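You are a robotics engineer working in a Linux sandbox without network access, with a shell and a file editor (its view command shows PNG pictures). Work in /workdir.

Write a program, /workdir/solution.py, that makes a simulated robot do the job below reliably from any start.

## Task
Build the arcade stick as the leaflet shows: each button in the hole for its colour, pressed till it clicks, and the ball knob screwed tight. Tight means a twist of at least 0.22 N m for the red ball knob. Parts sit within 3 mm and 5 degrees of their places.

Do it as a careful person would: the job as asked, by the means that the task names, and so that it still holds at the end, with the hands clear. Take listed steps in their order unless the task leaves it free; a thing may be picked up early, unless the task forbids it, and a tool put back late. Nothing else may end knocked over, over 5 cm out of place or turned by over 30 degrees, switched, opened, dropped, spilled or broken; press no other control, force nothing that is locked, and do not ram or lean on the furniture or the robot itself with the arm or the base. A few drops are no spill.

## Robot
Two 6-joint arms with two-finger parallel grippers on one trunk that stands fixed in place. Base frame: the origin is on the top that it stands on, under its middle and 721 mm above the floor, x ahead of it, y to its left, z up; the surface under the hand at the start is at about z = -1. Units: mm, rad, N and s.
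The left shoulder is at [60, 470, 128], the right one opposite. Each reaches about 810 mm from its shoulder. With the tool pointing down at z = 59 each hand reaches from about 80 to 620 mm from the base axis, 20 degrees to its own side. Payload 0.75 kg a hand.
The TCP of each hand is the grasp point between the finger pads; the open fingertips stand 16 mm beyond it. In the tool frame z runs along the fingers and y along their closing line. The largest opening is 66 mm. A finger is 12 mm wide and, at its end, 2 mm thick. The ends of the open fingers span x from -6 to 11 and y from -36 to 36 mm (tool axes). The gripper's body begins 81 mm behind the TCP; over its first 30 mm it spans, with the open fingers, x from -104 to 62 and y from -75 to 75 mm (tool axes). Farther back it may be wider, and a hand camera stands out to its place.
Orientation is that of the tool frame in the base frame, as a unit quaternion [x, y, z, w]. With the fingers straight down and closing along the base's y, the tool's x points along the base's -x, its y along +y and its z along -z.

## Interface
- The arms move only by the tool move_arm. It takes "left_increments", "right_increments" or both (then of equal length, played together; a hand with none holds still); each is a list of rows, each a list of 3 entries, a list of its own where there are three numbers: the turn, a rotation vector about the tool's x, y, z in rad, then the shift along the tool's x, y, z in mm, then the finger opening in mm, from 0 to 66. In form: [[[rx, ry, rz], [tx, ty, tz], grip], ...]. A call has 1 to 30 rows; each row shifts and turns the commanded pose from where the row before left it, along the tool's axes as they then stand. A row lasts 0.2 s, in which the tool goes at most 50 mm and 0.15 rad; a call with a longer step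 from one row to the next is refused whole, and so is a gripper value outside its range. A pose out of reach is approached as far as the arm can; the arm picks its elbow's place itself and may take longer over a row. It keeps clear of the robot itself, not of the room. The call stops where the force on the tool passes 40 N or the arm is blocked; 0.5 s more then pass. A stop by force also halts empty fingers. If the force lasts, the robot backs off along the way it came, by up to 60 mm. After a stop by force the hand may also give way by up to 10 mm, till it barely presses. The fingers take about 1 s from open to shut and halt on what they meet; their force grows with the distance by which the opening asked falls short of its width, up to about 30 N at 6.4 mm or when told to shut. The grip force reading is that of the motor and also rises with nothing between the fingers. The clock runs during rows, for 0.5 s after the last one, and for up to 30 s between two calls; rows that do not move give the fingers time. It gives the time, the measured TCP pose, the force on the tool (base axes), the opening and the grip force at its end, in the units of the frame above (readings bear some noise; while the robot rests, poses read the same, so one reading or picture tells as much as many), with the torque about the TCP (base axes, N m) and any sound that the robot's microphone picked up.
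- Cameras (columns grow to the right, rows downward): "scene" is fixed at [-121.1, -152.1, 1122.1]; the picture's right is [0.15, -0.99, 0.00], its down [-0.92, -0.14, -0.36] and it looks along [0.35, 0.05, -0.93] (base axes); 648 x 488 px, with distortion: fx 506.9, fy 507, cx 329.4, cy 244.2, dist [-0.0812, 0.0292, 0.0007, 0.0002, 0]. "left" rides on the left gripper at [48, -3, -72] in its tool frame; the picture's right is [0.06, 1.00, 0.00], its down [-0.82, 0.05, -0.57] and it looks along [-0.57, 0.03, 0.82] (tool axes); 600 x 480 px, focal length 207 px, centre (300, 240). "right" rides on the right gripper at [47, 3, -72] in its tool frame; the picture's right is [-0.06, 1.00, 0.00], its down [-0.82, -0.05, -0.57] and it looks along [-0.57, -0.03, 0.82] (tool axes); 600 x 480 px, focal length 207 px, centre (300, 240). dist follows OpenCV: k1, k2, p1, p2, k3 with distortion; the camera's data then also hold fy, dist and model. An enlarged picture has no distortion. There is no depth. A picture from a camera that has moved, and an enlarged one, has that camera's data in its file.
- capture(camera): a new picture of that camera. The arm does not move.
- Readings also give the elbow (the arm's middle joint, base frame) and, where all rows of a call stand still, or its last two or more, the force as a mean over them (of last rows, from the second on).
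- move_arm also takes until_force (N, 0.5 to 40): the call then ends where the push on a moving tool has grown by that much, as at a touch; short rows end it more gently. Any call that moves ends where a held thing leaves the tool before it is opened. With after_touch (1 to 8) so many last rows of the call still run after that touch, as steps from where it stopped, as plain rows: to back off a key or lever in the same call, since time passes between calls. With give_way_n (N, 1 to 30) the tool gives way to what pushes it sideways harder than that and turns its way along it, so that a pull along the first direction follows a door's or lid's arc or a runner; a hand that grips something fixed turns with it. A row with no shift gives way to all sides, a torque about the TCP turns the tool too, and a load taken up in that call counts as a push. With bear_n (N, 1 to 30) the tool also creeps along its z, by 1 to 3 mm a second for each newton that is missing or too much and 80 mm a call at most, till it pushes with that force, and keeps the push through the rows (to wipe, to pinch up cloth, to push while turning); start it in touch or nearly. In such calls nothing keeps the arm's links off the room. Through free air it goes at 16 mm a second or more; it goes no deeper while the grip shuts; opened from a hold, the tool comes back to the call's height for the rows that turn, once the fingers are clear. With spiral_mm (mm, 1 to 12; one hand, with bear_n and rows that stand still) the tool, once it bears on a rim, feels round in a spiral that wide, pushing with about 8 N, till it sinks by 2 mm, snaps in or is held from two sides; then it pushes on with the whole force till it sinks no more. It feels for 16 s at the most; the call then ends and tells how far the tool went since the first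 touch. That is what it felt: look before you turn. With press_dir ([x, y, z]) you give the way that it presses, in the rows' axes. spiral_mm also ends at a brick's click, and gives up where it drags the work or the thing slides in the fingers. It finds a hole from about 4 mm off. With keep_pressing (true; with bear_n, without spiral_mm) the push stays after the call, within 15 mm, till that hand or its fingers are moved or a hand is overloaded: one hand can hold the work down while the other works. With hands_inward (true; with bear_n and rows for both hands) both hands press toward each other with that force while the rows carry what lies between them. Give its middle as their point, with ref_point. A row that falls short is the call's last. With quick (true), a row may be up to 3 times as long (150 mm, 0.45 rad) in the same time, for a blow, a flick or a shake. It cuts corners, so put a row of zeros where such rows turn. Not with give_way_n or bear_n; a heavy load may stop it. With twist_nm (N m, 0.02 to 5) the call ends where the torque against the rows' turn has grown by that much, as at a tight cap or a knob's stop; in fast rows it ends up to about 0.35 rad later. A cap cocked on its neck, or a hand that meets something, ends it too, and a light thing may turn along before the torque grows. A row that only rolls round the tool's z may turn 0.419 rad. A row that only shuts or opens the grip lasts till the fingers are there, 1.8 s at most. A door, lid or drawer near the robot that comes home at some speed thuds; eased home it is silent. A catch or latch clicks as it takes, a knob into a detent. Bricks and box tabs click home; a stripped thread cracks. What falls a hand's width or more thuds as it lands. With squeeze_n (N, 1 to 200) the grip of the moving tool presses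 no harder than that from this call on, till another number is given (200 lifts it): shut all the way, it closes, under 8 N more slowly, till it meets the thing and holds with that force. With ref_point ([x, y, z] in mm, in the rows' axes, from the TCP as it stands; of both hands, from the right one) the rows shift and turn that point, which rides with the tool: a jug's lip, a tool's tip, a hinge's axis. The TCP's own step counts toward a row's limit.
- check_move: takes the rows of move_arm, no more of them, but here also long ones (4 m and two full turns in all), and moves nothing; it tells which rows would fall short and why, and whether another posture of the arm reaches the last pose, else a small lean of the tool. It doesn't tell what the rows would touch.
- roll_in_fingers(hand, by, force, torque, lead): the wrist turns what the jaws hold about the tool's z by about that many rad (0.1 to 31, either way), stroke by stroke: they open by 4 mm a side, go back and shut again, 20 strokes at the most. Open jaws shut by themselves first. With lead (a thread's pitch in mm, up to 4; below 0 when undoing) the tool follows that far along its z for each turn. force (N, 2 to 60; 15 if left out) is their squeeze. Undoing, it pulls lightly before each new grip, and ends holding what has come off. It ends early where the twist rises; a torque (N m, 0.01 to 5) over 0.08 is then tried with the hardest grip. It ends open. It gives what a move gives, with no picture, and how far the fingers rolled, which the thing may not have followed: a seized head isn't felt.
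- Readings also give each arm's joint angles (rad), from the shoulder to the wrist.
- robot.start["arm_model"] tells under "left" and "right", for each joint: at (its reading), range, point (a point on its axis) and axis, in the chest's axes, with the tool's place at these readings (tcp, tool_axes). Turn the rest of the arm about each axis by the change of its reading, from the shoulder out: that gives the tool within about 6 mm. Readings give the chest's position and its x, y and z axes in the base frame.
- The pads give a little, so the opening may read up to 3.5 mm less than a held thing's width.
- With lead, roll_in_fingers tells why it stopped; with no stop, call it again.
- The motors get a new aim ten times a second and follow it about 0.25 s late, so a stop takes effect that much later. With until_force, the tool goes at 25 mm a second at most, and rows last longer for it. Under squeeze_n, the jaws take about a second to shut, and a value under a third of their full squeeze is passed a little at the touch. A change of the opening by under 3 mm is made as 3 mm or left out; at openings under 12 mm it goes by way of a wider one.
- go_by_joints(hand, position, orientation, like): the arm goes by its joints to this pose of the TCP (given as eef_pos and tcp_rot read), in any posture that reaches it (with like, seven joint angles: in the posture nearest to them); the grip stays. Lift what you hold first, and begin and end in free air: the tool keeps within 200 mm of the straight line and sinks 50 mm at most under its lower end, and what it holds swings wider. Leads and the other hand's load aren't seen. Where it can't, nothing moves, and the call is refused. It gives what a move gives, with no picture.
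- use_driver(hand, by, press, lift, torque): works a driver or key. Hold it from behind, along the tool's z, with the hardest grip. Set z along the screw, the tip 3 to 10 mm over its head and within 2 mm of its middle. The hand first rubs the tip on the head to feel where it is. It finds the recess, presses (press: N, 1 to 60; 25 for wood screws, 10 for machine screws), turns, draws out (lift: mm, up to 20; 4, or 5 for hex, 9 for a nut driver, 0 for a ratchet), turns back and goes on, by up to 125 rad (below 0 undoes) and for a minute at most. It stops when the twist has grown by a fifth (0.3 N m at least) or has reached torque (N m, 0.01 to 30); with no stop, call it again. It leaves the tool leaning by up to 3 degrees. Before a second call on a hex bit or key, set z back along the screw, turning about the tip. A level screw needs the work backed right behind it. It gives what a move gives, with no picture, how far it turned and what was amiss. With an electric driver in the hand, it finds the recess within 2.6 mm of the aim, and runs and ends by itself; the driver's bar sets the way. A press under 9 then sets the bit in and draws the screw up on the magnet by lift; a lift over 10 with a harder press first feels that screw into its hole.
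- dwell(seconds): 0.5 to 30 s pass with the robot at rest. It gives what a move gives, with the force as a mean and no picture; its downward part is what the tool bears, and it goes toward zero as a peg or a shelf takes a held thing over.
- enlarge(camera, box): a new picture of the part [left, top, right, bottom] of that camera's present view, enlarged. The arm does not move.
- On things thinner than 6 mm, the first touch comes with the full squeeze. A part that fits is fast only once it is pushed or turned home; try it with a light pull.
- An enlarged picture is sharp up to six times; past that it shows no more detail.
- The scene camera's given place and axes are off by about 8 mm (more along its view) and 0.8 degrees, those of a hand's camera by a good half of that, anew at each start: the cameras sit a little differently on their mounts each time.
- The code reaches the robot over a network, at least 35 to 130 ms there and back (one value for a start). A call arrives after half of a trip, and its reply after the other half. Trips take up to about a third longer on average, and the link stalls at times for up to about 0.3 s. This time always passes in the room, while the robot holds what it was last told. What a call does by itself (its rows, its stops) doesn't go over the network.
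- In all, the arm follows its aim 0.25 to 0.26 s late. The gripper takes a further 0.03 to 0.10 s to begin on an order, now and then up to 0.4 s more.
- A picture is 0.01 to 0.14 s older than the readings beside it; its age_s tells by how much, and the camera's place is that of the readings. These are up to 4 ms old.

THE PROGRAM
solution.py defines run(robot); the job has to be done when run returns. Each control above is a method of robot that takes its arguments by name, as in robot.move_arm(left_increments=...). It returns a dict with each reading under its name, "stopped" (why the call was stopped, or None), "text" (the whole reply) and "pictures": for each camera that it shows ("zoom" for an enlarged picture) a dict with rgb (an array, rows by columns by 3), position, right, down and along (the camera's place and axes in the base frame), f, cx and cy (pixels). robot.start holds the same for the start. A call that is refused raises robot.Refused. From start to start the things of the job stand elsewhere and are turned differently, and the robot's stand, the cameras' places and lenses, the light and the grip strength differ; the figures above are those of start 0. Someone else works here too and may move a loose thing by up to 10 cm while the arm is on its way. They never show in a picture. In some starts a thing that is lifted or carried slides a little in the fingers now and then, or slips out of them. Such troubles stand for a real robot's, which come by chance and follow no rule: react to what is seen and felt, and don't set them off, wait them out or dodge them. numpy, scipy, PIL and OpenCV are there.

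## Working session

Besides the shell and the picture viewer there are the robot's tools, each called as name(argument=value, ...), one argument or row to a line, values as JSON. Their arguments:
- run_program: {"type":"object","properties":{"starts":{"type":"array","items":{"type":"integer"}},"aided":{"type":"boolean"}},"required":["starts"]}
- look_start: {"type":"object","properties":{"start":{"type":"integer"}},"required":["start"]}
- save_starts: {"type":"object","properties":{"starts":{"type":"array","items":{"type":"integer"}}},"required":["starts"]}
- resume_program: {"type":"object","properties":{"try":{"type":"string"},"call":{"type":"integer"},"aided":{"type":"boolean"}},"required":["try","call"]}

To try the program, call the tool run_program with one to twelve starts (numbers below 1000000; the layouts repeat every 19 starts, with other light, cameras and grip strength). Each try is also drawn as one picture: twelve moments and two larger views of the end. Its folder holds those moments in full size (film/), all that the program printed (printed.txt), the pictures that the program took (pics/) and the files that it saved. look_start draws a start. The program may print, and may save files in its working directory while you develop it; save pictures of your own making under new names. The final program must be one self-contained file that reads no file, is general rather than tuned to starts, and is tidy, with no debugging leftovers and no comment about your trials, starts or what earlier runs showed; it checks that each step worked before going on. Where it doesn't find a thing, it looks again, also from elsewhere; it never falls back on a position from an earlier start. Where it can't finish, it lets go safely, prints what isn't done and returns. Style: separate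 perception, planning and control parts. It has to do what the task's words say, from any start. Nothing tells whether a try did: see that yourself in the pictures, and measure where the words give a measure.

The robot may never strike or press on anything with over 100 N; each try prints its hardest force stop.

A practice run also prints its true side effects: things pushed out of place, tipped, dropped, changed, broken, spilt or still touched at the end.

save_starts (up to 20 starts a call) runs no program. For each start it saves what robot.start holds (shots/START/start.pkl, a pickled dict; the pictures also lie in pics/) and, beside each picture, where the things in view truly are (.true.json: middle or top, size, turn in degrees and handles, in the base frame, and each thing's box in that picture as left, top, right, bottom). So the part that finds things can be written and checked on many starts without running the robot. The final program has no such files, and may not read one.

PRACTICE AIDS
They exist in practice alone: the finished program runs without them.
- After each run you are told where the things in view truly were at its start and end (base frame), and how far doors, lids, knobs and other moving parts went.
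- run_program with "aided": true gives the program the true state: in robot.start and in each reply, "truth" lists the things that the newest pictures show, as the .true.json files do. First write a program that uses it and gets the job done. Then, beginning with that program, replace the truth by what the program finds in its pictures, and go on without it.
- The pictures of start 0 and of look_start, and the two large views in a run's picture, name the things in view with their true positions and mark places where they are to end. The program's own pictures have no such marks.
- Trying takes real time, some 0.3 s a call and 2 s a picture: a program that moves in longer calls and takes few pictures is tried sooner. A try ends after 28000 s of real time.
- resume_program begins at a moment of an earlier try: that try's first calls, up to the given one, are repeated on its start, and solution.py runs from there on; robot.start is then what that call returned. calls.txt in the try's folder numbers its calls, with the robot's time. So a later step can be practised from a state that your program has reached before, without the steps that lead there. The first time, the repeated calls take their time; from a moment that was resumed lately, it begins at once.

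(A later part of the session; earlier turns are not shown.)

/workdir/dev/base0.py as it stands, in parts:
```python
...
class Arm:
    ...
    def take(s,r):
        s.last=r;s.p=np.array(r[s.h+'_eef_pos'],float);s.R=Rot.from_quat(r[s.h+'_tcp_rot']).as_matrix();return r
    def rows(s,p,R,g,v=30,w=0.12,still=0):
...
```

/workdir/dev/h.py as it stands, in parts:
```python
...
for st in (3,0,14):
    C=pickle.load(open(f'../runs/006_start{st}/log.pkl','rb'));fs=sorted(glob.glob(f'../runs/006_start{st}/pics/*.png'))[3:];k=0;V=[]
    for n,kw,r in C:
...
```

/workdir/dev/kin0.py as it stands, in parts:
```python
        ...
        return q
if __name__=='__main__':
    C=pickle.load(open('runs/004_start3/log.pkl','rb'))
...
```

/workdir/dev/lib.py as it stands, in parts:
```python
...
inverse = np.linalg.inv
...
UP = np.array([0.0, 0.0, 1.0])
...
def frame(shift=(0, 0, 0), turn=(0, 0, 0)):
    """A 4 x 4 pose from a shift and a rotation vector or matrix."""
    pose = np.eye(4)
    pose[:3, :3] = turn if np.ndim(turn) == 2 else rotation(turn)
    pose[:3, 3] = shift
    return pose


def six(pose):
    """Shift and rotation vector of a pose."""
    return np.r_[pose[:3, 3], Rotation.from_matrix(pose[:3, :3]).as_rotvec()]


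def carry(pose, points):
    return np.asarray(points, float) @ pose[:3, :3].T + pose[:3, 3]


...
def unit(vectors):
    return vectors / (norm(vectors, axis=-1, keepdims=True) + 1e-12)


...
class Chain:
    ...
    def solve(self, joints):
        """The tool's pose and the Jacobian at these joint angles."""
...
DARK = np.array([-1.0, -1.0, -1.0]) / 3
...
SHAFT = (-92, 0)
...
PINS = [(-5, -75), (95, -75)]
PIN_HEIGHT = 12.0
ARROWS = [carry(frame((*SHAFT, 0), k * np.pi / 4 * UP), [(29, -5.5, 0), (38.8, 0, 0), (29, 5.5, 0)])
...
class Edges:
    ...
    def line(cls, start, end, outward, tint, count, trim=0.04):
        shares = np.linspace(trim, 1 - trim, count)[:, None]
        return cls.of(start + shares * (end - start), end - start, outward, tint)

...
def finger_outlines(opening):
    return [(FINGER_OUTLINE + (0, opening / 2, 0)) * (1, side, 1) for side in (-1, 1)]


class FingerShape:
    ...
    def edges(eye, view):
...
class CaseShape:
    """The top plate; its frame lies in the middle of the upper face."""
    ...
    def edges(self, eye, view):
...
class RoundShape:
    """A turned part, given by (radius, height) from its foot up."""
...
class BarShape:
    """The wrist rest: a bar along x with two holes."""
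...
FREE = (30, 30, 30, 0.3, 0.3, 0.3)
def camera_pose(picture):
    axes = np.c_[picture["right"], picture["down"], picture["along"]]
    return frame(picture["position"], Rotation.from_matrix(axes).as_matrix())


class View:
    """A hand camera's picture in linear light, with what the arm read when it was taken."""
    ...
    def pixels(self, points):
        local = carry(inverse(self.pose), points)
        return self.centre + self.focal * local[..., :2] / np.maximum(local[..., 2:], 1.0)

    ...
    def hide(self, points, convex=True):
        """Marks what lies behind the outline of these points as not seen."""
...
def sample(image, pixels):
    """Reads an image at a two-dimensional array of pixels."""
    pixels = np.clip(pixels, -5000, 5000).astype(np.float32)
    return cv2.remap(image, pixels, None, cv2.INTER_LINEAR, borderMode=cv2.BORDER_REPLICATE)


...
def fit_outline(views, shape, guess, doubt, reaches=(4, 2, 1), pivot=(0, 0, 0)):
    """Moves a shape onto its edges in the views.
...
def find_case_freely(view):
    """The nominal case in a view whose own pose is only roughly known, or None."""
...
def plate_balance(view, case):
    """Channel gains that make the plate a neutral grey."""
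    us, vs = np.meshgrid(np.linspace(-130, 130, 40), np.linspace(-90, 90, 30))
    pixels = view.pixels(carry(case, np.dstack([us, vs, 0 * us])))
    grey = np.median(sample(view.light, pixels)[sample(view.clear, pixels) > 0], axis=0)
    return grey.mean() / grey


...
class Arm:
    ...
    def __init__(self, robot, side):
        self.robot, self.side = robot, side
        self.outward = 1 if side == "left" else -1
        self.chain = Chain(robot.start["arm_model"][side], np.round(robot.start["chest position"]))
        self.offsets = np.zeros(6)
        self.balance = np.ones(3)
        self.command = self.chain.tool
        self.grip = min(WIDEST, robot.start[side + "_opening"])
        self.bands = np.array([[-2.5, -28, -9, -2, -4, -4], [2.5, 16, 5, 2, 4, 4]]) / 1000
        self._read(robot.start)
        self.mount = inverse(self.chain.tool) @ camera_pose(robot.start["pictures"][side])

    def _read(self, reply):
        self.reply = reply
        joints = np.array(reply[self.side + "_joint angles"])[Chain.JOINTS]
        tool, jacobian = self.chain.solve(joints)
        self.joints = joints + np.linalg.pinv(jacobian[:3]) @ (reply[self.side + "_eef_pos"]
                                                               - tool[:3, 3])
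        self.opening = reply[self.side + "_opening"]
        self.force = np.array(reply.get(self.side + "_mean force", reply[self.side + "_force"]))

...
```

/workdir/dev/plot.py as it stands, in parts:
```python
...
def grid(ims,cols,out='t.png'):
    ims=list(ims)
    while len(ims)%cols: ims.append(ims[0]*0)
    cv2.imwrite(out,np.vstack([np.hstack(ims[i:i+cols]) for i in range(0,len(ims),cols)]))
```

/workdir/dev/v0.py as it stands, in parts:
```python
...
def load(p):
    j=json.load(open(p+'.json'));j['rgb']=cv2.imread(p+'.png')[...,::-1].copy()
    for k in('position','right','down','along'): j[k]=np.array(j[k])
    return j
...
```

run_program(
  starts=[3],
  aided=true,
)

```text
start 3: the program ran to its end; ended at 324 s after 288 calls; force stops 0; side effects: none; picture: runs/009_start3/film.png
truly, at the start (base frame, mm): arcade stick case middle [285.0, -60.0, 43.0], turned -82.0 degrees; wrist rest middle [327.0, 250.0, 12.0], turned -86.0 degrees; dust washer middle [256.0, 195.0, 13.0], turned -86.0 degrees; shaft sleeve middle [252.0, 249.0, 19.0], turned -86.0 degrees; small white button middle [164.0, 214.0, 21.0], turned -86.0 degrees; small black button middle [157.0, 310.0, 21.0], turned -86.0 degrees; small black button middle [167.0, 166.0, 21.0], turned -86.0 degrees; small white button middle [161.0, 262.0, 21.0], turned -86.0 degrees; large red button middle [358.0, -408.0, 21.0], turned -79.0 degrees; large yellow button middle [255.0, -301.0, 21.0], turned -79.0 degrees; large blue button middle [426.0, -332.0, 21.0], turned -79.0 degrees; large green button middle [278.0, -423.0, 21.0], turned -79.0 degrees; large blue button middle [334.0, -286.0, 21.0], turned -79.0 degrees; large green button middle [414.0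, -271.0, 21.0], turned -79.0 degrees; large red button middle [266.0, -362.0, 21.0], turned -79.0 degrees; large yellow button middle [346.0, -347.0, 21.0], turned -79.0 degrees
truly, at the end (base frame, mm): arcade stick case middle [285.0, -60.0, 43.0], turned -82.0 degrees; wrist rest middle [327.0, 250.0, 12.0], turned -86.0 degrees; dust washer middle [256.0, 195.0, 13.0], turned -86.0 degrees; shaft sleeve middle [252.0, 249.0, 19.0], turned -86.0 degrees; small white button middle [164.0, 214.0, 21.0], turned -86.0 degrees; small black button middle [157.0, 310.0, 21.0], turned -86.0 degrees; small black button middle [167.0, 166.0, 21.0], turned -86.0 degrees; small white button middle [161.0, 262.0, 21.0], turned -86.0 degrees; large red button middle [358.0, -408.0, 21.0], turned -79.0 degrees; large yellow button middle [255.0, -301.0, 21.0], turned -79.0 degrees; large blue button middle [426.0, -332.0, 21.0], turned -79.0 degrees; large green button middle [278.0, -423.0, 21.0], turned -79.0 degrees; large blue button middle [334.0, -286.0, 21.0], turned -79.0 degrees; large green button middle [414.0, -271.0, 21.0], turned -79.0 degrees; large red button middle [266.0, -362.0, 21.0], turned -79.0 degrees; large yellow button middle [346.0, -347.0, 21.0], turned -79.0 degrees
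calls 289 sim 323.7 real 287 cpu 6
```

```bash
cd /workdir/runs/009_start3 && grep -v ' err ' out.txt | cut -c1-200; grep ' err ' out.txt | sed 's/  */ /g;s/run.*//' | sed -n '1,24p;85,102p' | cut -d']' -f2-; ls pics | head -20 | tr '\n' ' '
```

```text
[   9    8.1] fingers 431 412 [ -1.28   3.07   1.59   3.96 -13.2   -8.67]
[  10    8.1] case 597 550 [293.42 -61.96  41.14   0.05  -0.02  -1.46]
[  10    8.1] balance [1.01 0.9  1.11]
[  12   11.4] case 541 453 [295.24 -60.01  42.02   0.06  -0.03  -1.47] tool [268.1  -1.1 245.4]
[  14   13.3] case 476 430 [292.02 -61.69  41.59   0.06  -0.03  -1.46] tool [297.6 -70.7 170.8]
[  16   16.1] case 548 524 [290.83 -63.66  44.71   0.05  -0.03  -1.47] tool [280.1 -65.8 169.8]
[  18   20.4] case 515 443 [293.67 -60.88  38.72   0.06  -0.03  -1.46] tool [305.6 -59.6 178.6]
[  20   23.0] case 477 435 [290.37 -61.11  41.63   0.06  -0.03  -1.47] tool [291.  -51.5 159. ]
[  22   24.9] case 609 525 [290.75 -63.94  47.01   0.06  -0.03  -1.48] tool [212.2  60.1 248.2]
[  24   28.7] case 528 469 [289.53 -62.03  39.68   0.05  -0.03  -1.47] tool [313.8 -43.5 144.3]
[  24   28.7] cal [-0.   -1.49 -7.37 53.05 16.14 25.28] [-1.1   3.05  1.39  2.86 -6.09 -9.55] [274.78 -67.16  44.55   0.     0.    -1.45] 1.0012 [1.62 0.73 1.07 0.52 0.66 0.71 1.53 0.92]
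[ 161  183.5] fingers 429 402 [ 1.34  3.27 -1.74 -0.18 -8.66  6.38]
[ 162  183.5] case 567 533 [285.08 -79.17  46.15  -0.06  -0.    -1.42]
[ 162  183.5] balance [0.88 1.05 1.11]
[ 164  186.4] case 614 542 [283.39 -80.    31.98  -0.07  -0.01  -1.43] tool [ 242.2 -173.2  249. ]
[ 166  188.2] case 513 453 [285.76 -75.67  43.91  -0.07  -0.    -1.43] tool [297.8 -82.7 166.6]
[ 168  190.9] case 562 508 [288.05 -77.72  40.37  -0.07  -0.01  -1.44] tool [273.7 -97.6 174.6]
[ 170  195.1] case 517 406 [283.47 -73.23  41.49  -0.06  -0.    -1.42] tool [ 293.9 -117.3  178.2]
[ 172  197.6] case 558 492 [287.24 -75.67  35.29  -0.07  -0.01  -1.43] tool [ 272.  -125.7  165. ]
[ 174  199.6] case 629 562 [296.28 -84.43  25.71  -0.06  -0.04  -1.46] tool [ 179.  -224.7  247.9]
[ 176  203.5] case 469 418 [283.46 -71.94  43.95  -0.06   0.02  -1.42] tool [ 312.5 -119.8  146.7]
[ 176  203.5] cal [ -0.     2.73  -2.34  -9.3  -55.98  23.15] [ 1.42  3.27 -1.72  2.08 -0.24  7.22] [298.64 -59.96  43.81   0.     0.    -1.45] 1.0004 [1.52 1.33 0.35 0.97 0.49 0.9  1.71 0.31]
 left far err [-1.12 -0.4 -0.62] dq [ -7.3 -5.6 7.9 16.1 -8.4 -16.9] lead [ 4.8 21.6 -16.9 -18.1 12.4 12.8] 
 left up err [-0.25 1.05 2.8 ] dq [-12.7 -18.4 8.3 14.8 -10. -13.9] lead [ 15.2 -9.6 -17.3 -16.8 14. 17.9] 
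 left down err [-0.15 -0.06 -0.64] dq [-10.4 -1.8 4.2 16.7 -5.9 -14.8] lead [ 12.9 17.8 0.8 -18.7 1.9 18.8] 
 left fix err [ 0.04 0.14 -1.35] dq [-10.1 1.7 3.2 14.6 -4.8 -13.8] lead [ 12.6 14.3 -12.2 -16.6 8.8 17.8] 
 left fix err [0.19 0.27 2.21] dq [ -8.7 -9.2 1.4 11.5 -1.8 -11.8] lead [ 11.2 -13.6 -10.4 -13.5 5.8 15.8] 
 left dn5 err [-0.47 -0.41 -0.85] dq [ -9.5 -3.4 6.6 17.9 -9.4 -11.8] lead [ 12. 19.4 -1.6 -19.9 5.4 15.8] 
 left far err [1.73 2.29 0.67] dq [-7.6 -6.5 6.6 2.2 -3.5 -3. ] lead [ 10.1 22.5 -15.6 -4.2 7.4 -1. ] 
 left up err [1.14 1.01 2.88] dq [ -4.1 -10.2 4.1 0.9 -5. -3. ] lead [ 6.6 -17.8 -13.1 -2.9 9. 7. ] 
 left down err [1.06 1.11 0.55] dq [-4.5 -6.8 7.6 1.7 -8.4 1. ] lead [ 7. 22.8 -2.6 -3.7 4.4 3. ] 
 left fix err [ 0.96 1.32 -0.16] dq [-4.1 -6. 8.9 0.9 -9.3 1. ] lead [ 6.6 22. -17.9 -2.9 13.3 -1.9] 
 left fix err [ 0.96 1.32 -0.16] dq [-4.1 -6. 8.9 0.9 -9.3 1. ] lead [ 6.6 22. -17.9 -2.9 13.3 -5. ] 
 left dn5 err [ 1.91 -0.97 2.03] dq [-3.6 -4.1 -1.3 1.1 -6.7 -1. ] lead [ 6.1 20.1 -3. -3.1 2.7 -3. ] 
 left far err [0.27 0.54 3.69] dq [ -2. -14.8 6.4 1.1 -8.1 -7.6] lead [ -0.5 -13.2 -1.4 -1.5 12.1 11.6] 
 left up err [0.06 1.44 3.93] dq [ -3.1 -15.6 6.4 1.5 -5. -4.6] lead [ 5.6 -12.4 -15.4 -3.5 9. 8.6] 
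 left down err [0.53 0.93 0.07] dq [-2.5 -5.4 6.9 -0.1 -7.9 2.5] lead [ 5. 21.5 -1.9 -1.9 3.9 1.5] 
 left fix err [-0.08 0.3 -0.48] dq [-2.3 -2.1 4.4 3.9 -5.1 -6.5] lead [ 4.8 18. -13.4 -5.5 9.1 2.5] 
 left fix err [ 0.11 0. -0.18] dq [-2.3 -0.5 1.3 4. -2.2 -6.5] lead [ 4.8 16.5 -10.3 -6. 6.3 10.5] 
 left dn5 err [ 0.2 0.21 -0.5 ] dq [-2.6 -2.1 4.6 3.8 -6.6 -6.5] lead [ 5.1 18.1 0.4 -5.8 2.6 10.5] 
 left far err [0.6 1.31 0.29] dq [-3.6 -5.2 7. 2.3 -5.2 2.4] lead [ 6.1 21.2 -16.1 -4.3 9.2 -6.5] 
 left up err [0.36 1.31 2.09] dq [-2.6 -7.7 4.7 0.9 -1.9 -6.5] lead [ 5.1 -20.3 -13.6 -2.9 5.9 2.5] 
 left down err [1.08 0.29 0.68] dq [-3.4 -0.7 -1.3 2.4 0.1 -2.5] lead [ 5.9 16.7 6.3 -4.4 -4.1 6.5] 
 left fix err [1.09 0.39 0.58] dq [-3.5 -1.5 0.4 2.3 -1.7 -2.6] lead [ 6. 17.5 4.6 -4.3 -2.3 6.5] 
 left fix err [0.79 0.99 0.08] dq [-3.3 -1.9 2.7 1.6 -1.4 -2.6] lead [ 5.8 17.9 -1. -3.6 5.4 6.6] 
 left dn5 err [0.84 0.39 0.47] dq [-2.8 -2.2 1.8 1.8 -2.8 -2.6] lead [ 5.3 18.2 3.2 -3.8 -1.2 6.5] 
 right far err [-0.53 -0.42 4.45] dq [ 2.5 -18.7 1.9 -2.6 -1.6 1. ] lead [-0. -9.3 3.1 4.6 5.6 3. ] 
 right up err [-1.15 -1.51 -1.87] dq [ 4. -4.2 10.3 -5.5 -5.5 3. ] lead [ -6.5 20.2 -19.3 7.5 9.5 -4.2] 
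 right down err [0.82 0.3 0.7 ] dq [ 1.5 2. -4.4 -4.7 3.2 0.1] lead [-4. 14. 9.4 6.7 -7.2 -4.1] 
 right fix err [ 0.94 -0.02 5.79] dq [ -0.8 -21.9 0.3 -2.9 -2.6 -3.9] lead [-1.6 -6.1 4.7 4.9 -1.4 -0. ] 
 right fix err [-0.02 0.44 0.02] dq [ 5.2 0.4 -0.4 -6.1 -1. 12.1] lead [-4.8 15.6 3.2 8.1 5. -8.1] 
 right dn5 err [ 0.39 0.72 -0.22] dq [ 3.3 4.1 -3.2 -4.1 0.8 10.1] lead [ -5.8 11.9 8.2 6.1 -4.8 -14.1] 
 right far err [-1.4 -0.81 -1.29] dq [-0.2 -0.3 4.9 0.7 1.3 -3. ] lead [ -2.3 16.3 -13.9 1.3 2.7 -1. ] 
 right up err [-0.68 -0.73 2.84] dq [-1.8 -8.7 1. 2. 2.2 -1. ] lead [ 0.1 -19.3 -10. -2.1 1.8 5. ] 
 right down err [1.48 0.4 0.19] dq [-2.1 2.4 -3.8 1.8 -1.7 0.9] lead [ 4.6 13.6 8.8 -3.8 -2.3 3.1] 
 right fix err [-0.13 0.03 3.21] dq [ 0.3 -6.8 -2.7 -0.1 4.8 -5.1] lead [ 2.2 -21.3 7.7 -1.9 -0.8 4.4] 
 right fix err [ 0.86 0.95 -0.12] dq [ 1.7 2.8 -3.2 -1.4 -1.5 0.9] lead [-0.3 13.2 8.2 -0.4 -2.5 3.1] 
 right dn5 err [ 1.27 0.41 -0.66] dq [-1.9 5. -4.2 1.9 -0.4 -5.1] lead [-0.6 11. 9.1 0.1 -3.6 4.5] 
 right far err [ 0.84 -2.16 -3.37] dq [-0.4 2.4 7.6 -8.2 -2.2 2.3] lead [ 2.9 13.6 -16.6 6.7 6.2 1.7] 
 right up err [ 0.74 0.26 -0.53] dq [ 2.2 5.6 -7. -7.9 5.8 2.2] lead [ 0.3 -33.6 -2. 9.9 -1.8 -6.2] 
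 right down err [ 1. 0.36 -1.42] dq [ 2.6 5.6 -4.1 -9.8 1.1 2.3] lead [-5.1 10.4 9.1 11.8 -5.1 -6.3] 
 right fix err [ 0.71 0.26 -0.49] dq [ 2.2 2.1 -1.6 -7.9 -0.8 2.3] lead [ -4.7 -30.1 6.6 9.9 -3.2 -6.3] 
 right fix err [ 0.71 0.26 -0.49] dq [ 2.2 2.1 -1.6 -7.9 -0.8 2.3] lead [ -4.7 -30.1 6.6 9.9 0.8 -6.3] 
 right dn5 err [1.11 1.16 3.06] dq [ 2. -0.1 -10.3 -7. 5.9 0.3] lead [-4.5 6. 15.3 9. -9.9 -4.3] 
000_left.json 000_left.png 000_right.json 000_right.png 000_scene.json 000_scene.png 004_zoom.json 004_zoom.png 007_zoom.json 007_zoom.png 009_zoom.json 009_zoom.png 011_left.json 011_left.png 014_left.json 014_left.png 016_left.json 016_left.png 018_left.json 018_left.png 
```

```bash
cd /workdir/dev && cat > off.py <<'E'
from lib import *
import lib,pickle,glob,json,plot,sys,os
np.set_printoptions(precision=2,suppress=True,linewidth=200)
class Run:
    def __init__(s,name):
        s.dir=glob.glob(f'/workdir/runs/{name}')[0];s.calls,s.meta,s.notes=pickle.load(open(s.dir+'/log.pkl','rb'))
        fs=sorted(glob.glob(s.dir+'/pics/*.png'),key=lambda f:int(os.path.basename(f).split('_')[0]))
        ids=[i for i,c in enumerate(s.calls) if c[0] in('capture','enlarge')]
        s.files=dict(zip(ids[::-1],fs[::-1]));s.truth=s.calls[0][2].get('truth')
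    def view(s,i,fingers=False):
        p=dict(next(iter(s.calls[i][2]['pictures'].values())));p['rgb']=cv2.imread(s.files[i])[...,::-1];m=s.meta[i]
        v=View(p,m['pose'],m['joints'],m['opening'],m['balance']);v.bgr=p['rgb'][...,::-1].copy();v.id=i;v.side=m['side'];v.tool=m['tool']
        if not fingers:
            for o in finger_outlines(v.opening): v.hide(carry(m['tool'],o),convex=False)
        return v
def draw(v,items=(),crop=None,size=None,label=''):
    im=v.bgr;o=np.zeros(2);k=1
    if crop is not None:
        c=v.pixels(np.array(crop[0],float));h=crop[1]*v.focal/carry(inverse(v.pose),crop[0])[2];k=size/2/h;o=c-h
        im=cv2.warpAffine(im,np.array([[k,0,-o[0]*k],[0,k,-o[1]*k]]),(size,size),flags=cv2.INTER_CUBIC)
    im=im.copy()
    for (shape,pose),col in zip(items,[(255,0,255),(255,255,0),(0,255,0)]*20):
        e=shape.edges(carry(inverse(pose),v.pose[:3,3]),v)
        for p in (v.pixels(carry(pose,e.points))-o)*k:
            if abs(p).max()<5000: cv2.circle(im,tuple((p*16).astype(int).tolist()),10,col,-1,cv2.LINE_AA,4)
    cv2.putText(im,f'{v.id} {label}',(3,14),0,.45,(0,255,255),1,cv2.LINE_AA);return im
E
python3 - <<'E'
from off import *
R=Run('009*');ids=[i for i in R.meta if R.calls[i][0]=='enlarge' and R.calls[i][1]['box'][0]>130]
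print(ids,[t for t in R.truth if 'case' in t['name']][0]['foot_top_z'])
plot.grid([cv2.resize(draw(R.view(i)),None,fx=.5,fy=.5,interpolation=cv2.INTER_AREA) for i in ids],6)
E
```

```text
[28, 30, 32, 34, 36, 38, 40, 42, 44, 46, 48, 50, 52, 54, 56, 58, 61, 64, 67, 70, 73, 180, 182, 184, 186, 188, 190, 192, 195, 198, 201, 204, 207] [-4.0, 89.0]
```

View /workdir/dev/t.png

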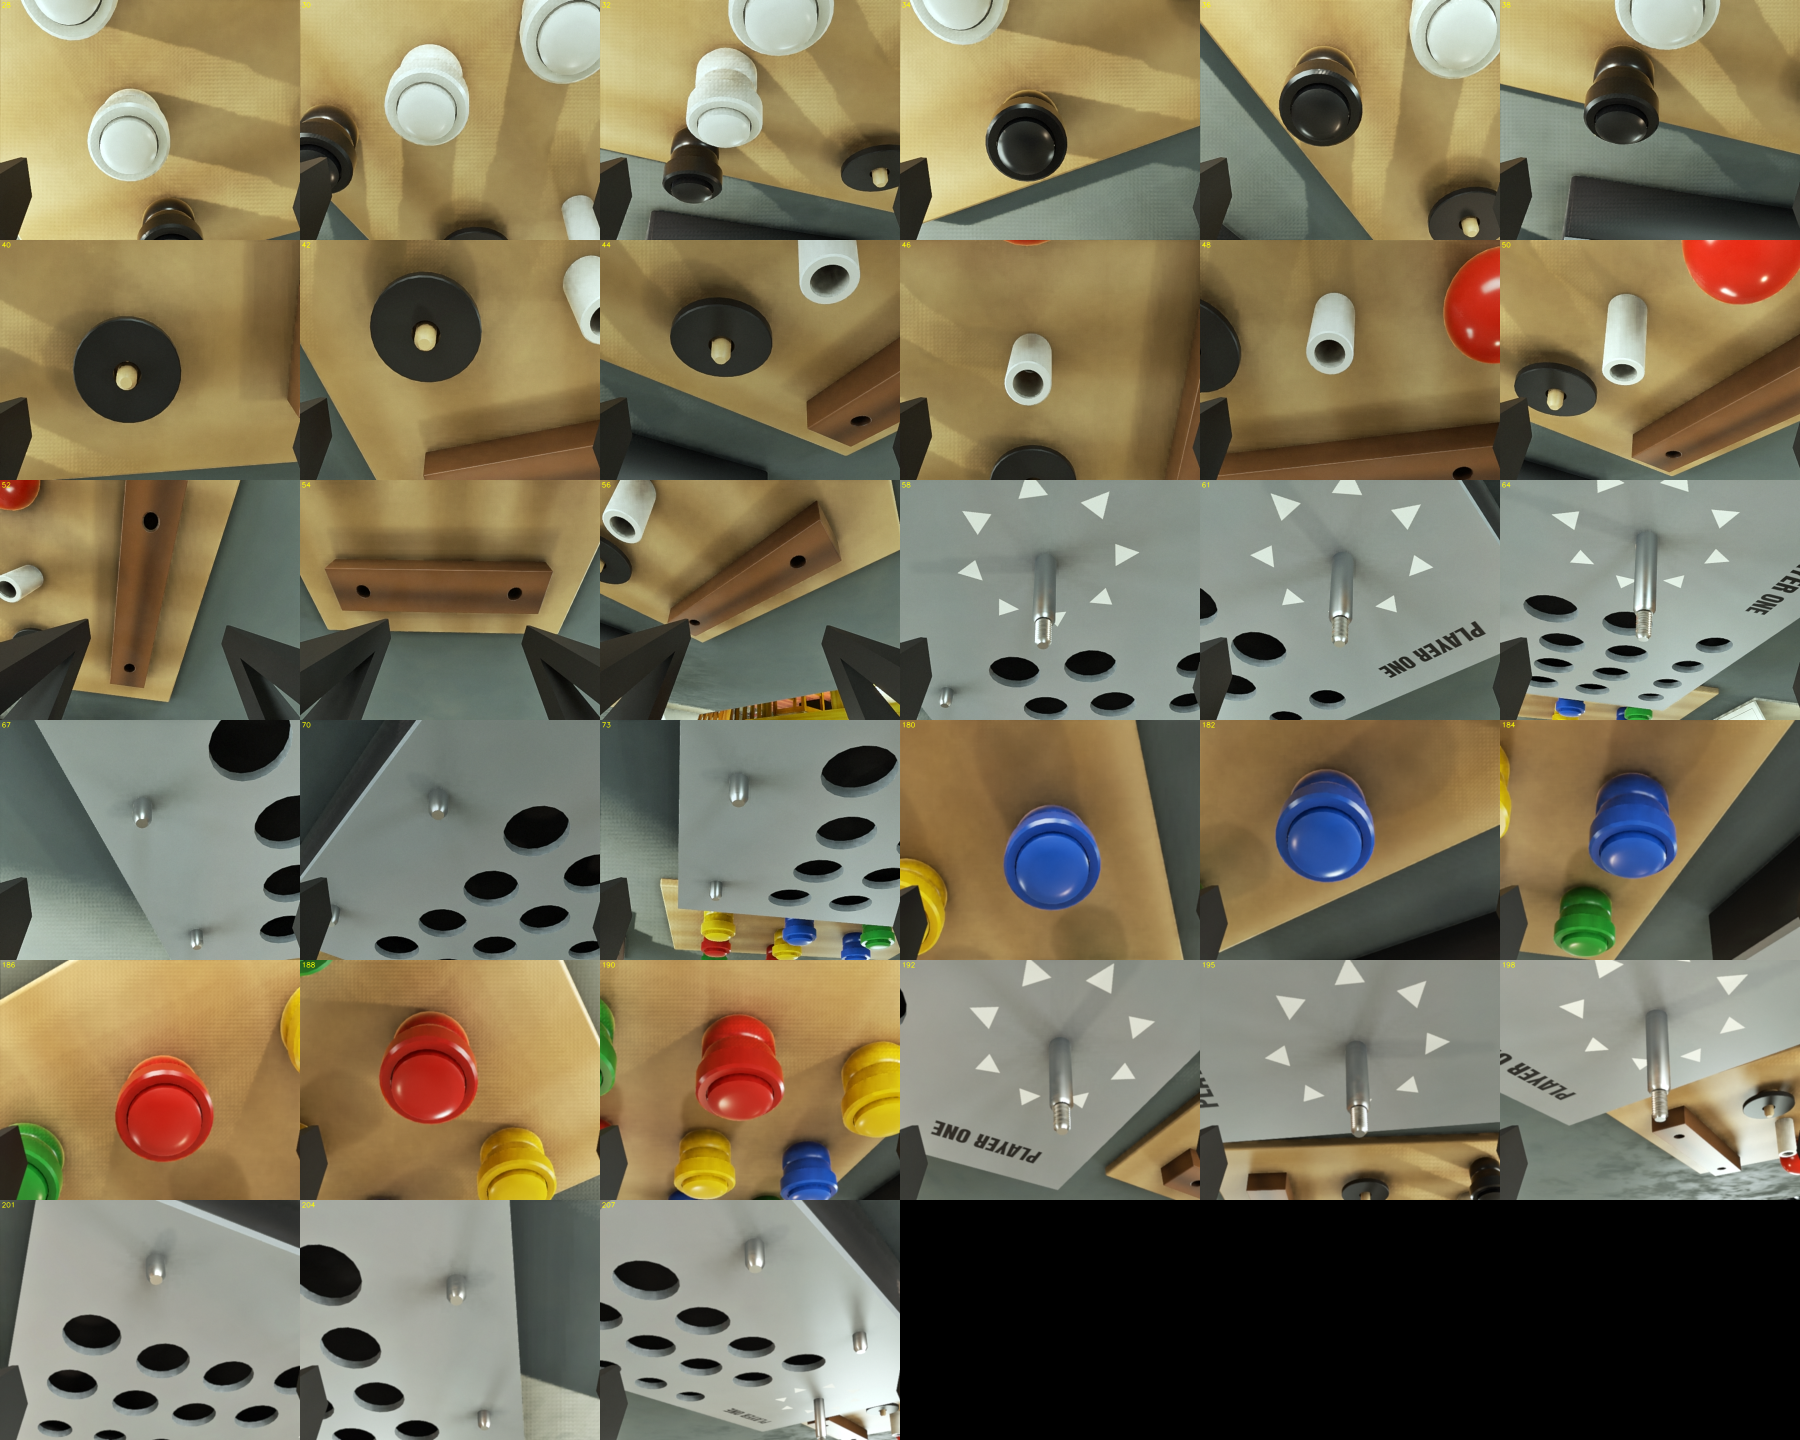

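```bash
cd /workdir/dev && cat > p1.py <<'E'
from off import *
R=Run('009*');cal={n[1]:n[2] for n in R.notes if n[0]=='cal'}
def button(r): return [(r-2.3,0),(r-.8,3),(r-.8,11),(r-2,13.5),(r-2,19),(r+1.8,19),(r+1.8,27),(r+.8,28),(r-2.8,28),(r-2.8,31),(r-6,32.6),(2,33.2)]
def side(v,base,items=(),z0=-12,z1=48,w=22,k=9):
    d=base-v.pose[:3,3];t=unit(np.cross(d,UP));a,z=np.meshgrid(np.arange(-w,w,1/k),np.arange(z1,z0,-1/k))
    im=cv2.remap(v.bgr,v.pixels(base+a[...,None]*t+z[...,None]*UP).astype('f4'),None,cv2.INTER_CUBIC)
    n=np.cross(t,UP);e=v.pose[:3,3]
    for sh,P in items:
        X=carry(P,sh.edges(carry(inverse(P),e),v).points);X=e+(X-e)*((base-e)@n/((X-e)@n))[:,None]-base
        for p in X: cv2.circle(im,(int((p@t+w)*k*16),int((z1-p[2])*k*16)),14,(255,0,255),-1,cv2.LINE_AA,4)
    for zz in range(0,z1,5): y=int((z1-zz)*k);cv2.line(im,(0,y),(14 if items else 999,y),(0,255,255));cv2.putText(im,str(zz),(15,y),0,.4,(0,255,255))
    if not items: cv2.line(im,(w*k,0),(w*k,999),(0,255,255))
    return im
S={'w':((28,30,32),RoundShape(button(12),(-.3,0,1))),'k':((34,36,38),RoundShape(button(12),DARK)),'b':((180,182,184),RoundShape(button(15),(-1.5,0,1))),'r':((186,188,190),RoundShape(button(15),(.5,-1.5,0))),
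'wash':((40,42,44),RoundShape([(19,0),(19,4)],DARK)),'sl':((46,48,50),RoundShape([(7.5,0),(7.5,30.4)],(-.3,0,1),5)),'rest':((52,54,56),BarShape((140,30,16),(.5,-1.5,0),100,4.3))}
if __name__=='__main__':
  ims=[]
  for n,(ids,sh) in S.items():
    V=[R.view(i) for i in ids];A=np.zeros((3,3));b=np.zeros(3)
    for v in V: d=v.tool[:3,:3]@[-np.sin(.314),0,np.cos(.314)];M=np.eye(3)-np.outer(d,d);A+=M;b+=M@v.pose[:3,3]
    c=np.linalg.solve(A,b);c[2]=4.5+7*(n=='wash')
    f=max((fit_outline(V,sh,frame(c+[x,y,0],-1.5*UP),(9,9,3,0,0,.1*(n=='rest')),(8,4,2,1,1)) for x in(-8,0,8) for y in(-5,5)),key=lambda f:f.matched)
    print(n,f.shown,f.matched,six(f.pose))
    for v in V:
        g=fit_outline([v],sh,f.pose,(5,5,5,0,0,.1*(n=='rest')),(2,1));print('   ',g.shown,g.matched,g.pose[:3,3]-f.pose[:3,3])
    g=fit_outline([v],sh,f.pose,(5,5,0,0,0,0),(2,1))
    if n!='rest': ims.append(side(v,g.pose[:3,3],[(sh,g.pose)]))
  for i,p in((64,SHAFT),(198,SHAFT),(73,PINS[0]),(67,PINS[0]),(207,PINS[1]),(201,PINS[1])):
    v=R.view(i);c=cal[v.side];f=fit_outline([v,R.view(i+1)],CaseShape(c['scale']),c['case'],FREE);ims.append(side(v,carry(f.pose,np.r_[p,0]*c['scale'])))
  plot.grid(ims,4)
E
python3 p1.py
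```

```text
w 272 165 [158.74 208.98   5.26   0.    -0.    -1.5 ]
    76 68 [0.28 0.77 1.64]
    81 75 [-0.93  0.58  1.39]
    114 87 [0.43 0.31 0.29]
k 271 139 [161.89 160.99   4.88   0.    -0.    -1.5 ]
    76 67 [-0.7  -0.38  0.18]
    82 78 [-0.56  0.26  0.13]
    113 103 [ 0.33 -0.44 -0.28]
b 266 176 [ 347.01 -286.56    4.36   -0.     -0.     -1.5 ]
    75 72 [-0.04  0.41 -0.4 ]
    81 79 [ 0.02  0.12 -0.41]
    110 96 [ 0.89  0.19 -0.36]
r 267 224 [ 278.59 -362.29    4.66    0.      0.     -1.5 ]
    76 70 [-0.04 -0.02 -0.13]
    81 79 [ 0.13  0.03 -0.17]
    110 85 [ 0.31  0.21 -0.01]
wash 200 118 [250.39 188.35  12.26   0.    -0.    -1.5 ]
    66 61 [-0.12 -0.46 -1.26]
    66 64 [ 0.25 -0.11 -1.03]
    68 68 [ 1.2  -1.38 -0.82]
sl 336 224 [247.25 242.89   5.01   0.    -0.    -1.5 ]
    104 102 [-0.1  -0.24 -0.99]
    108 106 [ 0.66 -0.23 -1.42]
    124 124 [ 1.42 -0.91 -0.85]
rest 473 281 [322.66 242.58   5.73   0.     0.    -1.51]
    150 132 [-0.12 -0.29 -1.31]
    170 152 [ 0.12 -0.41 -0.77]
    156 139 [ 0.74 -0.15 -0.35]
```

View /workdir/dev/t.png

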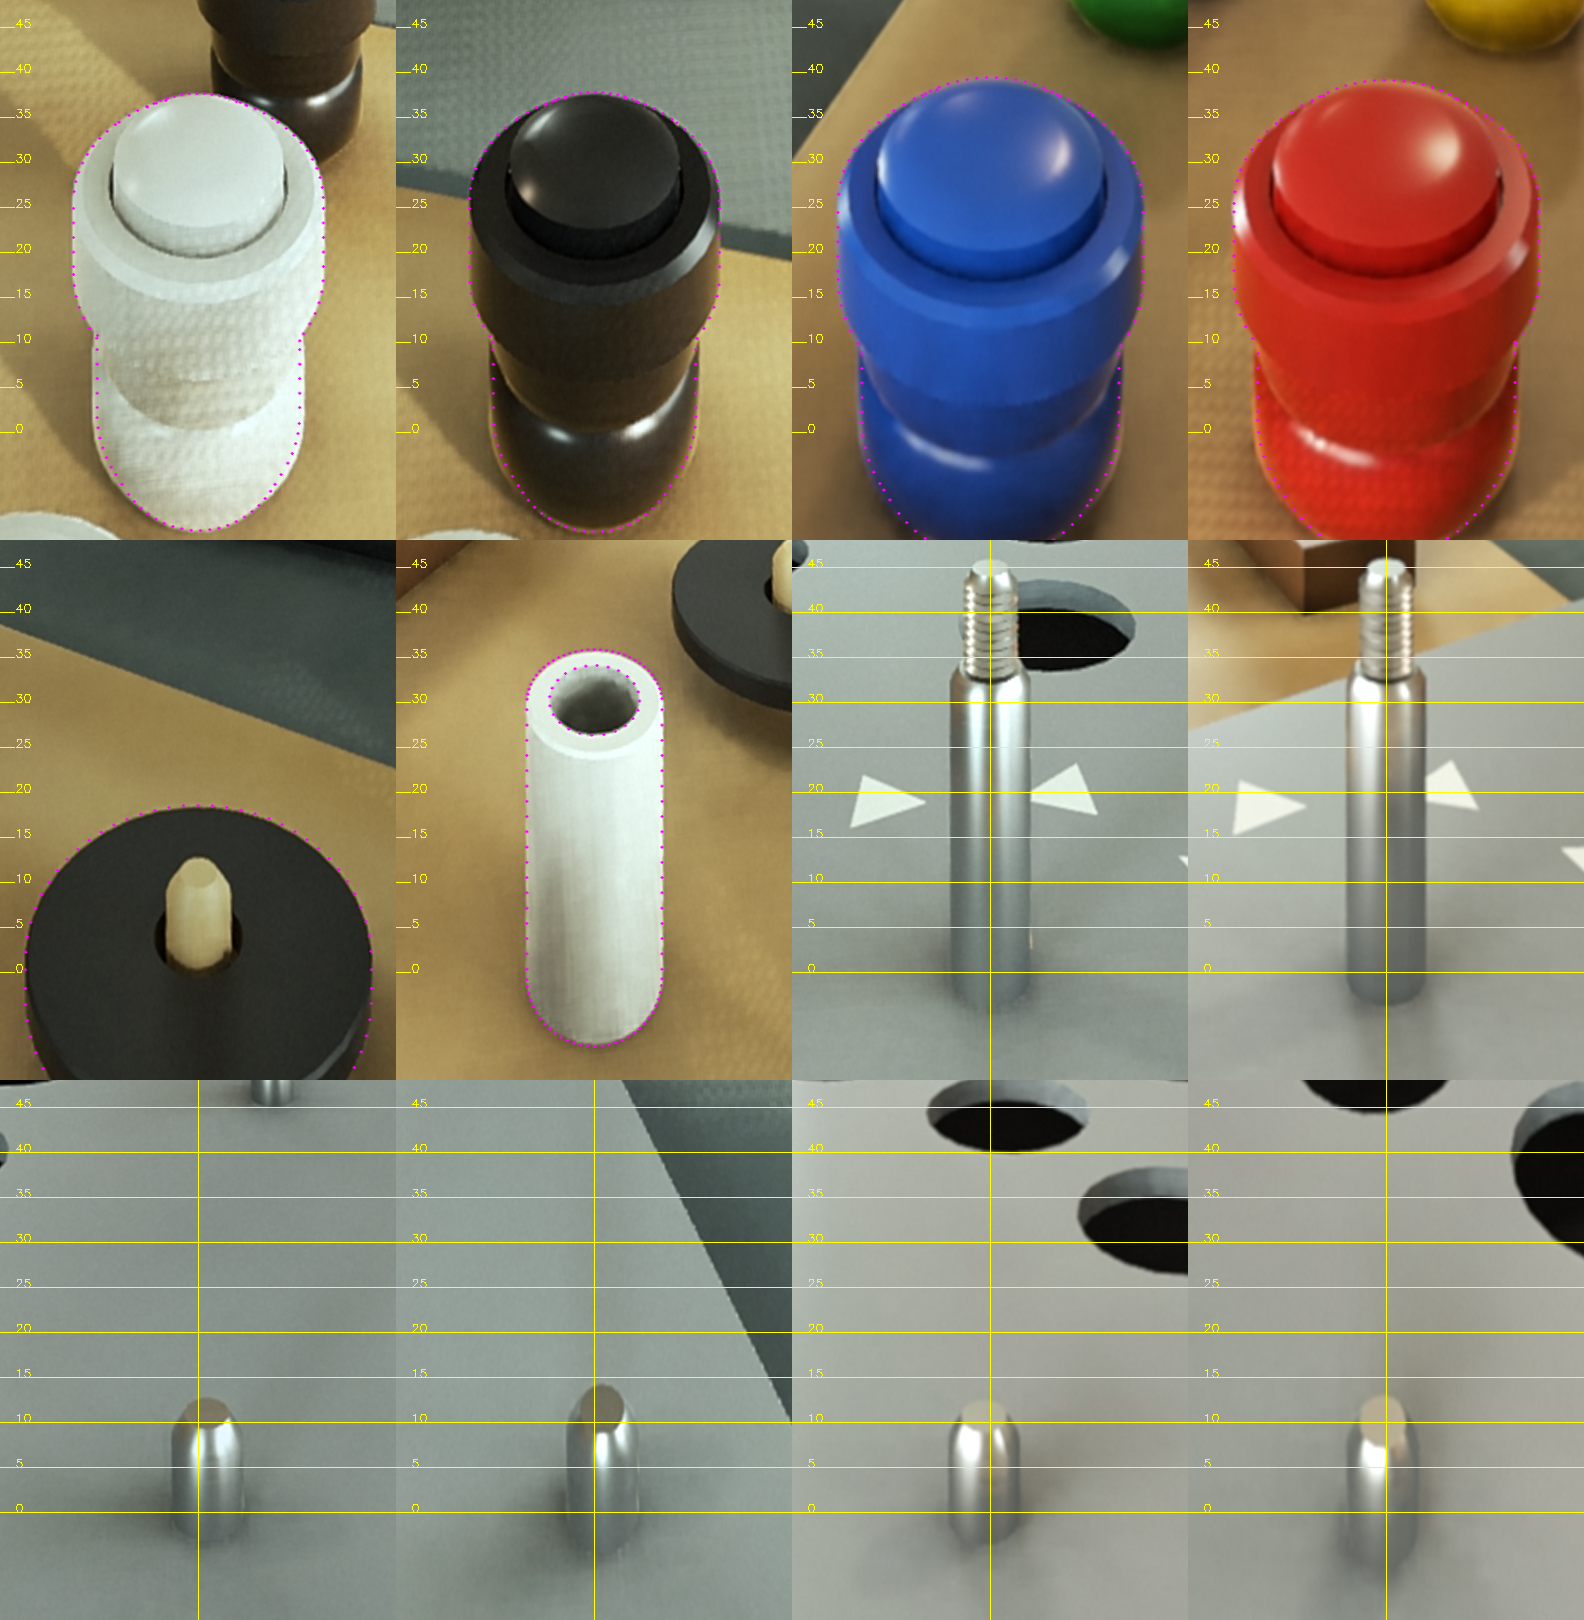

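```bash
cd /workdir/dev && sed -i 's/PINS = .*/PINS = [(-5, -76), (95, -76)]/; s/PIN_HEIGHT = 12.0/PIN_HEIGHT = 11.0/' src/10_model.py && cat src/*.py > lib.py && cat > p2.py <<'E'
from off import *
import time
C={};out=[]
for st in range(19):
    S=pickle.load(open(f'../shots/{st}/start.pkl','rb'));T={}
    for c in('scene','left','right'):
        for t in json.load(open(f'../shots/{st}/pics/000_{c}.true.json'))['things']: T[t['name'],tuple(t['centre'])]=t
    T=list(T.values());c=[t for t in T if 'case' in t['name']][0];s=c['size'][0]/290;z0=c['foot_top_z'][0]
    W=frame((*c['centre'][:2],z0+48*s),np.radians(c['yaw'])*UP)
    for h in('left','right'):
        p=S['pictures'][h];v=View(p,camera_pose(p),None,66,np.ones(3));tool=frame(S[h+'_eef_pos'],Rotation.from_quat(S[h+'_tcp_rot']).as_matrix())
        for o in finger_outlines(56): v.hide(carry(tool,o+(6,0,0)),convex=False)
        t0=time.time();f=find_case_freely(v);print(st,h[0],f and (int(f.shown),f.matched),round(time.time()-t0,1),end=' | ')
        if not f: continue
        b=plate_balance(v,f.pose);v.light*=b;v.pose=W@inverse(frame((inverse(v.pose)@f.pose)[:3,3]*s,(inverse(v.pose)@f.pose)[:3,:3]));v.bgr=p['rgb'][...,::-1].copy();v.id=f'{st}{h[0]}'
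        out.append((v,s,z0,T,W))
        def add(n,P):
            px=v.pixels(np.array(P))[None];ok=sample(v.clear,px)[0]>0;C.setdefault(n,[]).extend(sample(v.light,px)[0][ok]/g)
        us=carry(W,np.c_[np.linspace(-130,130,50),np.full(50,52),np.zeros(50)]*s);px=v.pixels(us)[None];g=np.median(sample(v.light,px)[0][sample(v.clear,px)[0]>0])
        r=np.random.default_rng(0).uniform(-1,1,(12,3))
        for t in T:
            n=t['name'].replace('small ','').replace('large ','').replace(' button','')
            if 'case' in n: add('table',carry(W,r*[140,10,0]+[0,170,-48]));add('table',carry(W,r*[100,10,0]+[0,-150,-48]));continue
            add(n,np.array(t['centre'])+r*({'shaft sleeve':3,'dust washer':2}.get(n,6))+([12,0,0] if 'wash' in n else [0,0,4]))
            if 'large' in t['name'] or 'sleeve' in n: add('board',np.array([*t['centre'][:2],z0+8])+r[:5]*[4,15,0]-[32,0,0])
pickle.dump(out,open('startviews.pkl','wb'))
im=np.full((700,1400,3),255,'u1');col={'red':(0,0,255),'green':(0,160,0),'blue':(255,0,0),'yellow':(0,220,255),'white':(255,200,200),'black':(0,0,0),'board':(90,150,190),'table':(128,128,0),'wrist rest':(20,60,120),'dust washer':(80,0,80),'shaft sleeve':(255,0,255)}
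print()
for n,c in C.items():
    c=np.array(c);print(n,len(c),np.percentile(c,[10,50,90],axis=0).round(2).tolist());k=c/c.sum(1,keepdims=True)
    for a,b in zip(k,c):
        cv2.circle(im,(int(a[0]*690),int(690-a[1]*690)),1,col[n],-1);cv2.circle(im,(700+int(a[0]*690),int(150-np.log(b.max()+1e-3)*110)),1,col[n],-1)
cv2.imwrite('t.png',im)
E
python3 p2.py 2>&1 | sed 's/0000000[0-9]*//g;s/9999999[0-9]*//g;s/000000[0-9]*//g;s/999999[0-9]*//g'
```

```text
0 l (547, 503) 0.1 | 0 r (508, 466) 0.1 | 1 l (413, 390) 0.1 | 1 r (364, 333) 0.1 | 2 l (461, 428) 0.1 | 2 r (423, 364) 0.1 | 3 l (504, 461) 0.1 | 3 r (533, 457) 0.1 | 4 l (421, 389) 0.1 | 4 r (514, 462) 0.1 | 5 l (477, 422) 0.1 | 5 r (550, 470) 0.1 | 6 l (548, 538) 0.1 | 6 r (478, 412) 0.1 | 7 l (573, 532) 0.1 | 7 r (505, 445) 0.1 | 8 l (530, 513) 0.1 | 8 r (422, 403) 0.1 | 9 l (581, 538) 0.1 | 9 r (527, 462) 0.1 | 10 l (464, 431) 0.1 | 10 r (416, 390) 0.1 | 11 l (588, 571) 0.1 | 11 r (277, 238) 0.1 | 12 l (586, 575) 0.1 | 12 r (597, 553) 0.1 | 13 l (565, 536) 0.1 | 13 r (509, 470) 0.1 | 14 l (474, 448) 0.1 | 14 r (443, 383) 0.1 | 15 l (504, 452) 0.1 | 15 r (296, 273) 0.1 | 16 l (513, 454) 0.1 | 16 r (382, 348) 0.1 | 17 l (514, 489) 0.1 | 17 r (362, 350) 0.1 | 18 l (546, 525) 0.1 | 18 r (466, 404) 0.1 | 
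table 334 [[0.28, 0.31, 0.27], [0.39, 0.41, 0.37], [0.54, 0.59, 0.57]]
wrist rest 226 [[0.29, 0.12, 0.05], [0.45, 0.2, 0.11], [0.72, 0.37, 0.27]]
dust washer 264 [[0.05, 0.04, 0.03], [0.06, 0.05, 0.05], [0.11, 0.1, 0.1]]
shaft sleeve 228 [[0.86, 0.7, 0.49], [1.55, 1.36, 1.16], [2.45, 2.39, 2.21]]
board 869 [[0.67, 0.35, 0.11], [0.96, 0.55, 0.18], [1.45, 0.87, 0.31]]
white 220 [[0.82, 0.74, 0.58], [1.78, 1.69, 1.52], [2.45, 2.4, 2.3]]
black 207 [[0.01, 0.0, 0.0], [0.03, 0.03, 0.02], [0.07, 0.06, 0.05]]
red 377 [[1.04, 0.04, 0.02], [1.46, 0.06, 0.05], [1.9, 0.09, 0.1]]
yellow 407 [[1.61, 1.06, 0.01], [2.22, 1.56, 0.04], [2.61, 1.86, 0.12]]
blue 591 [[0.01, 0.1, 0.67], [0.05, 0.22, 1.07], [0.08, 0.3, 1.56]]
green 585 [[0.02, 0.39, 0.03], [0.09, 0.73, 0.09], [0.14, 1.02, 0.14]]
```

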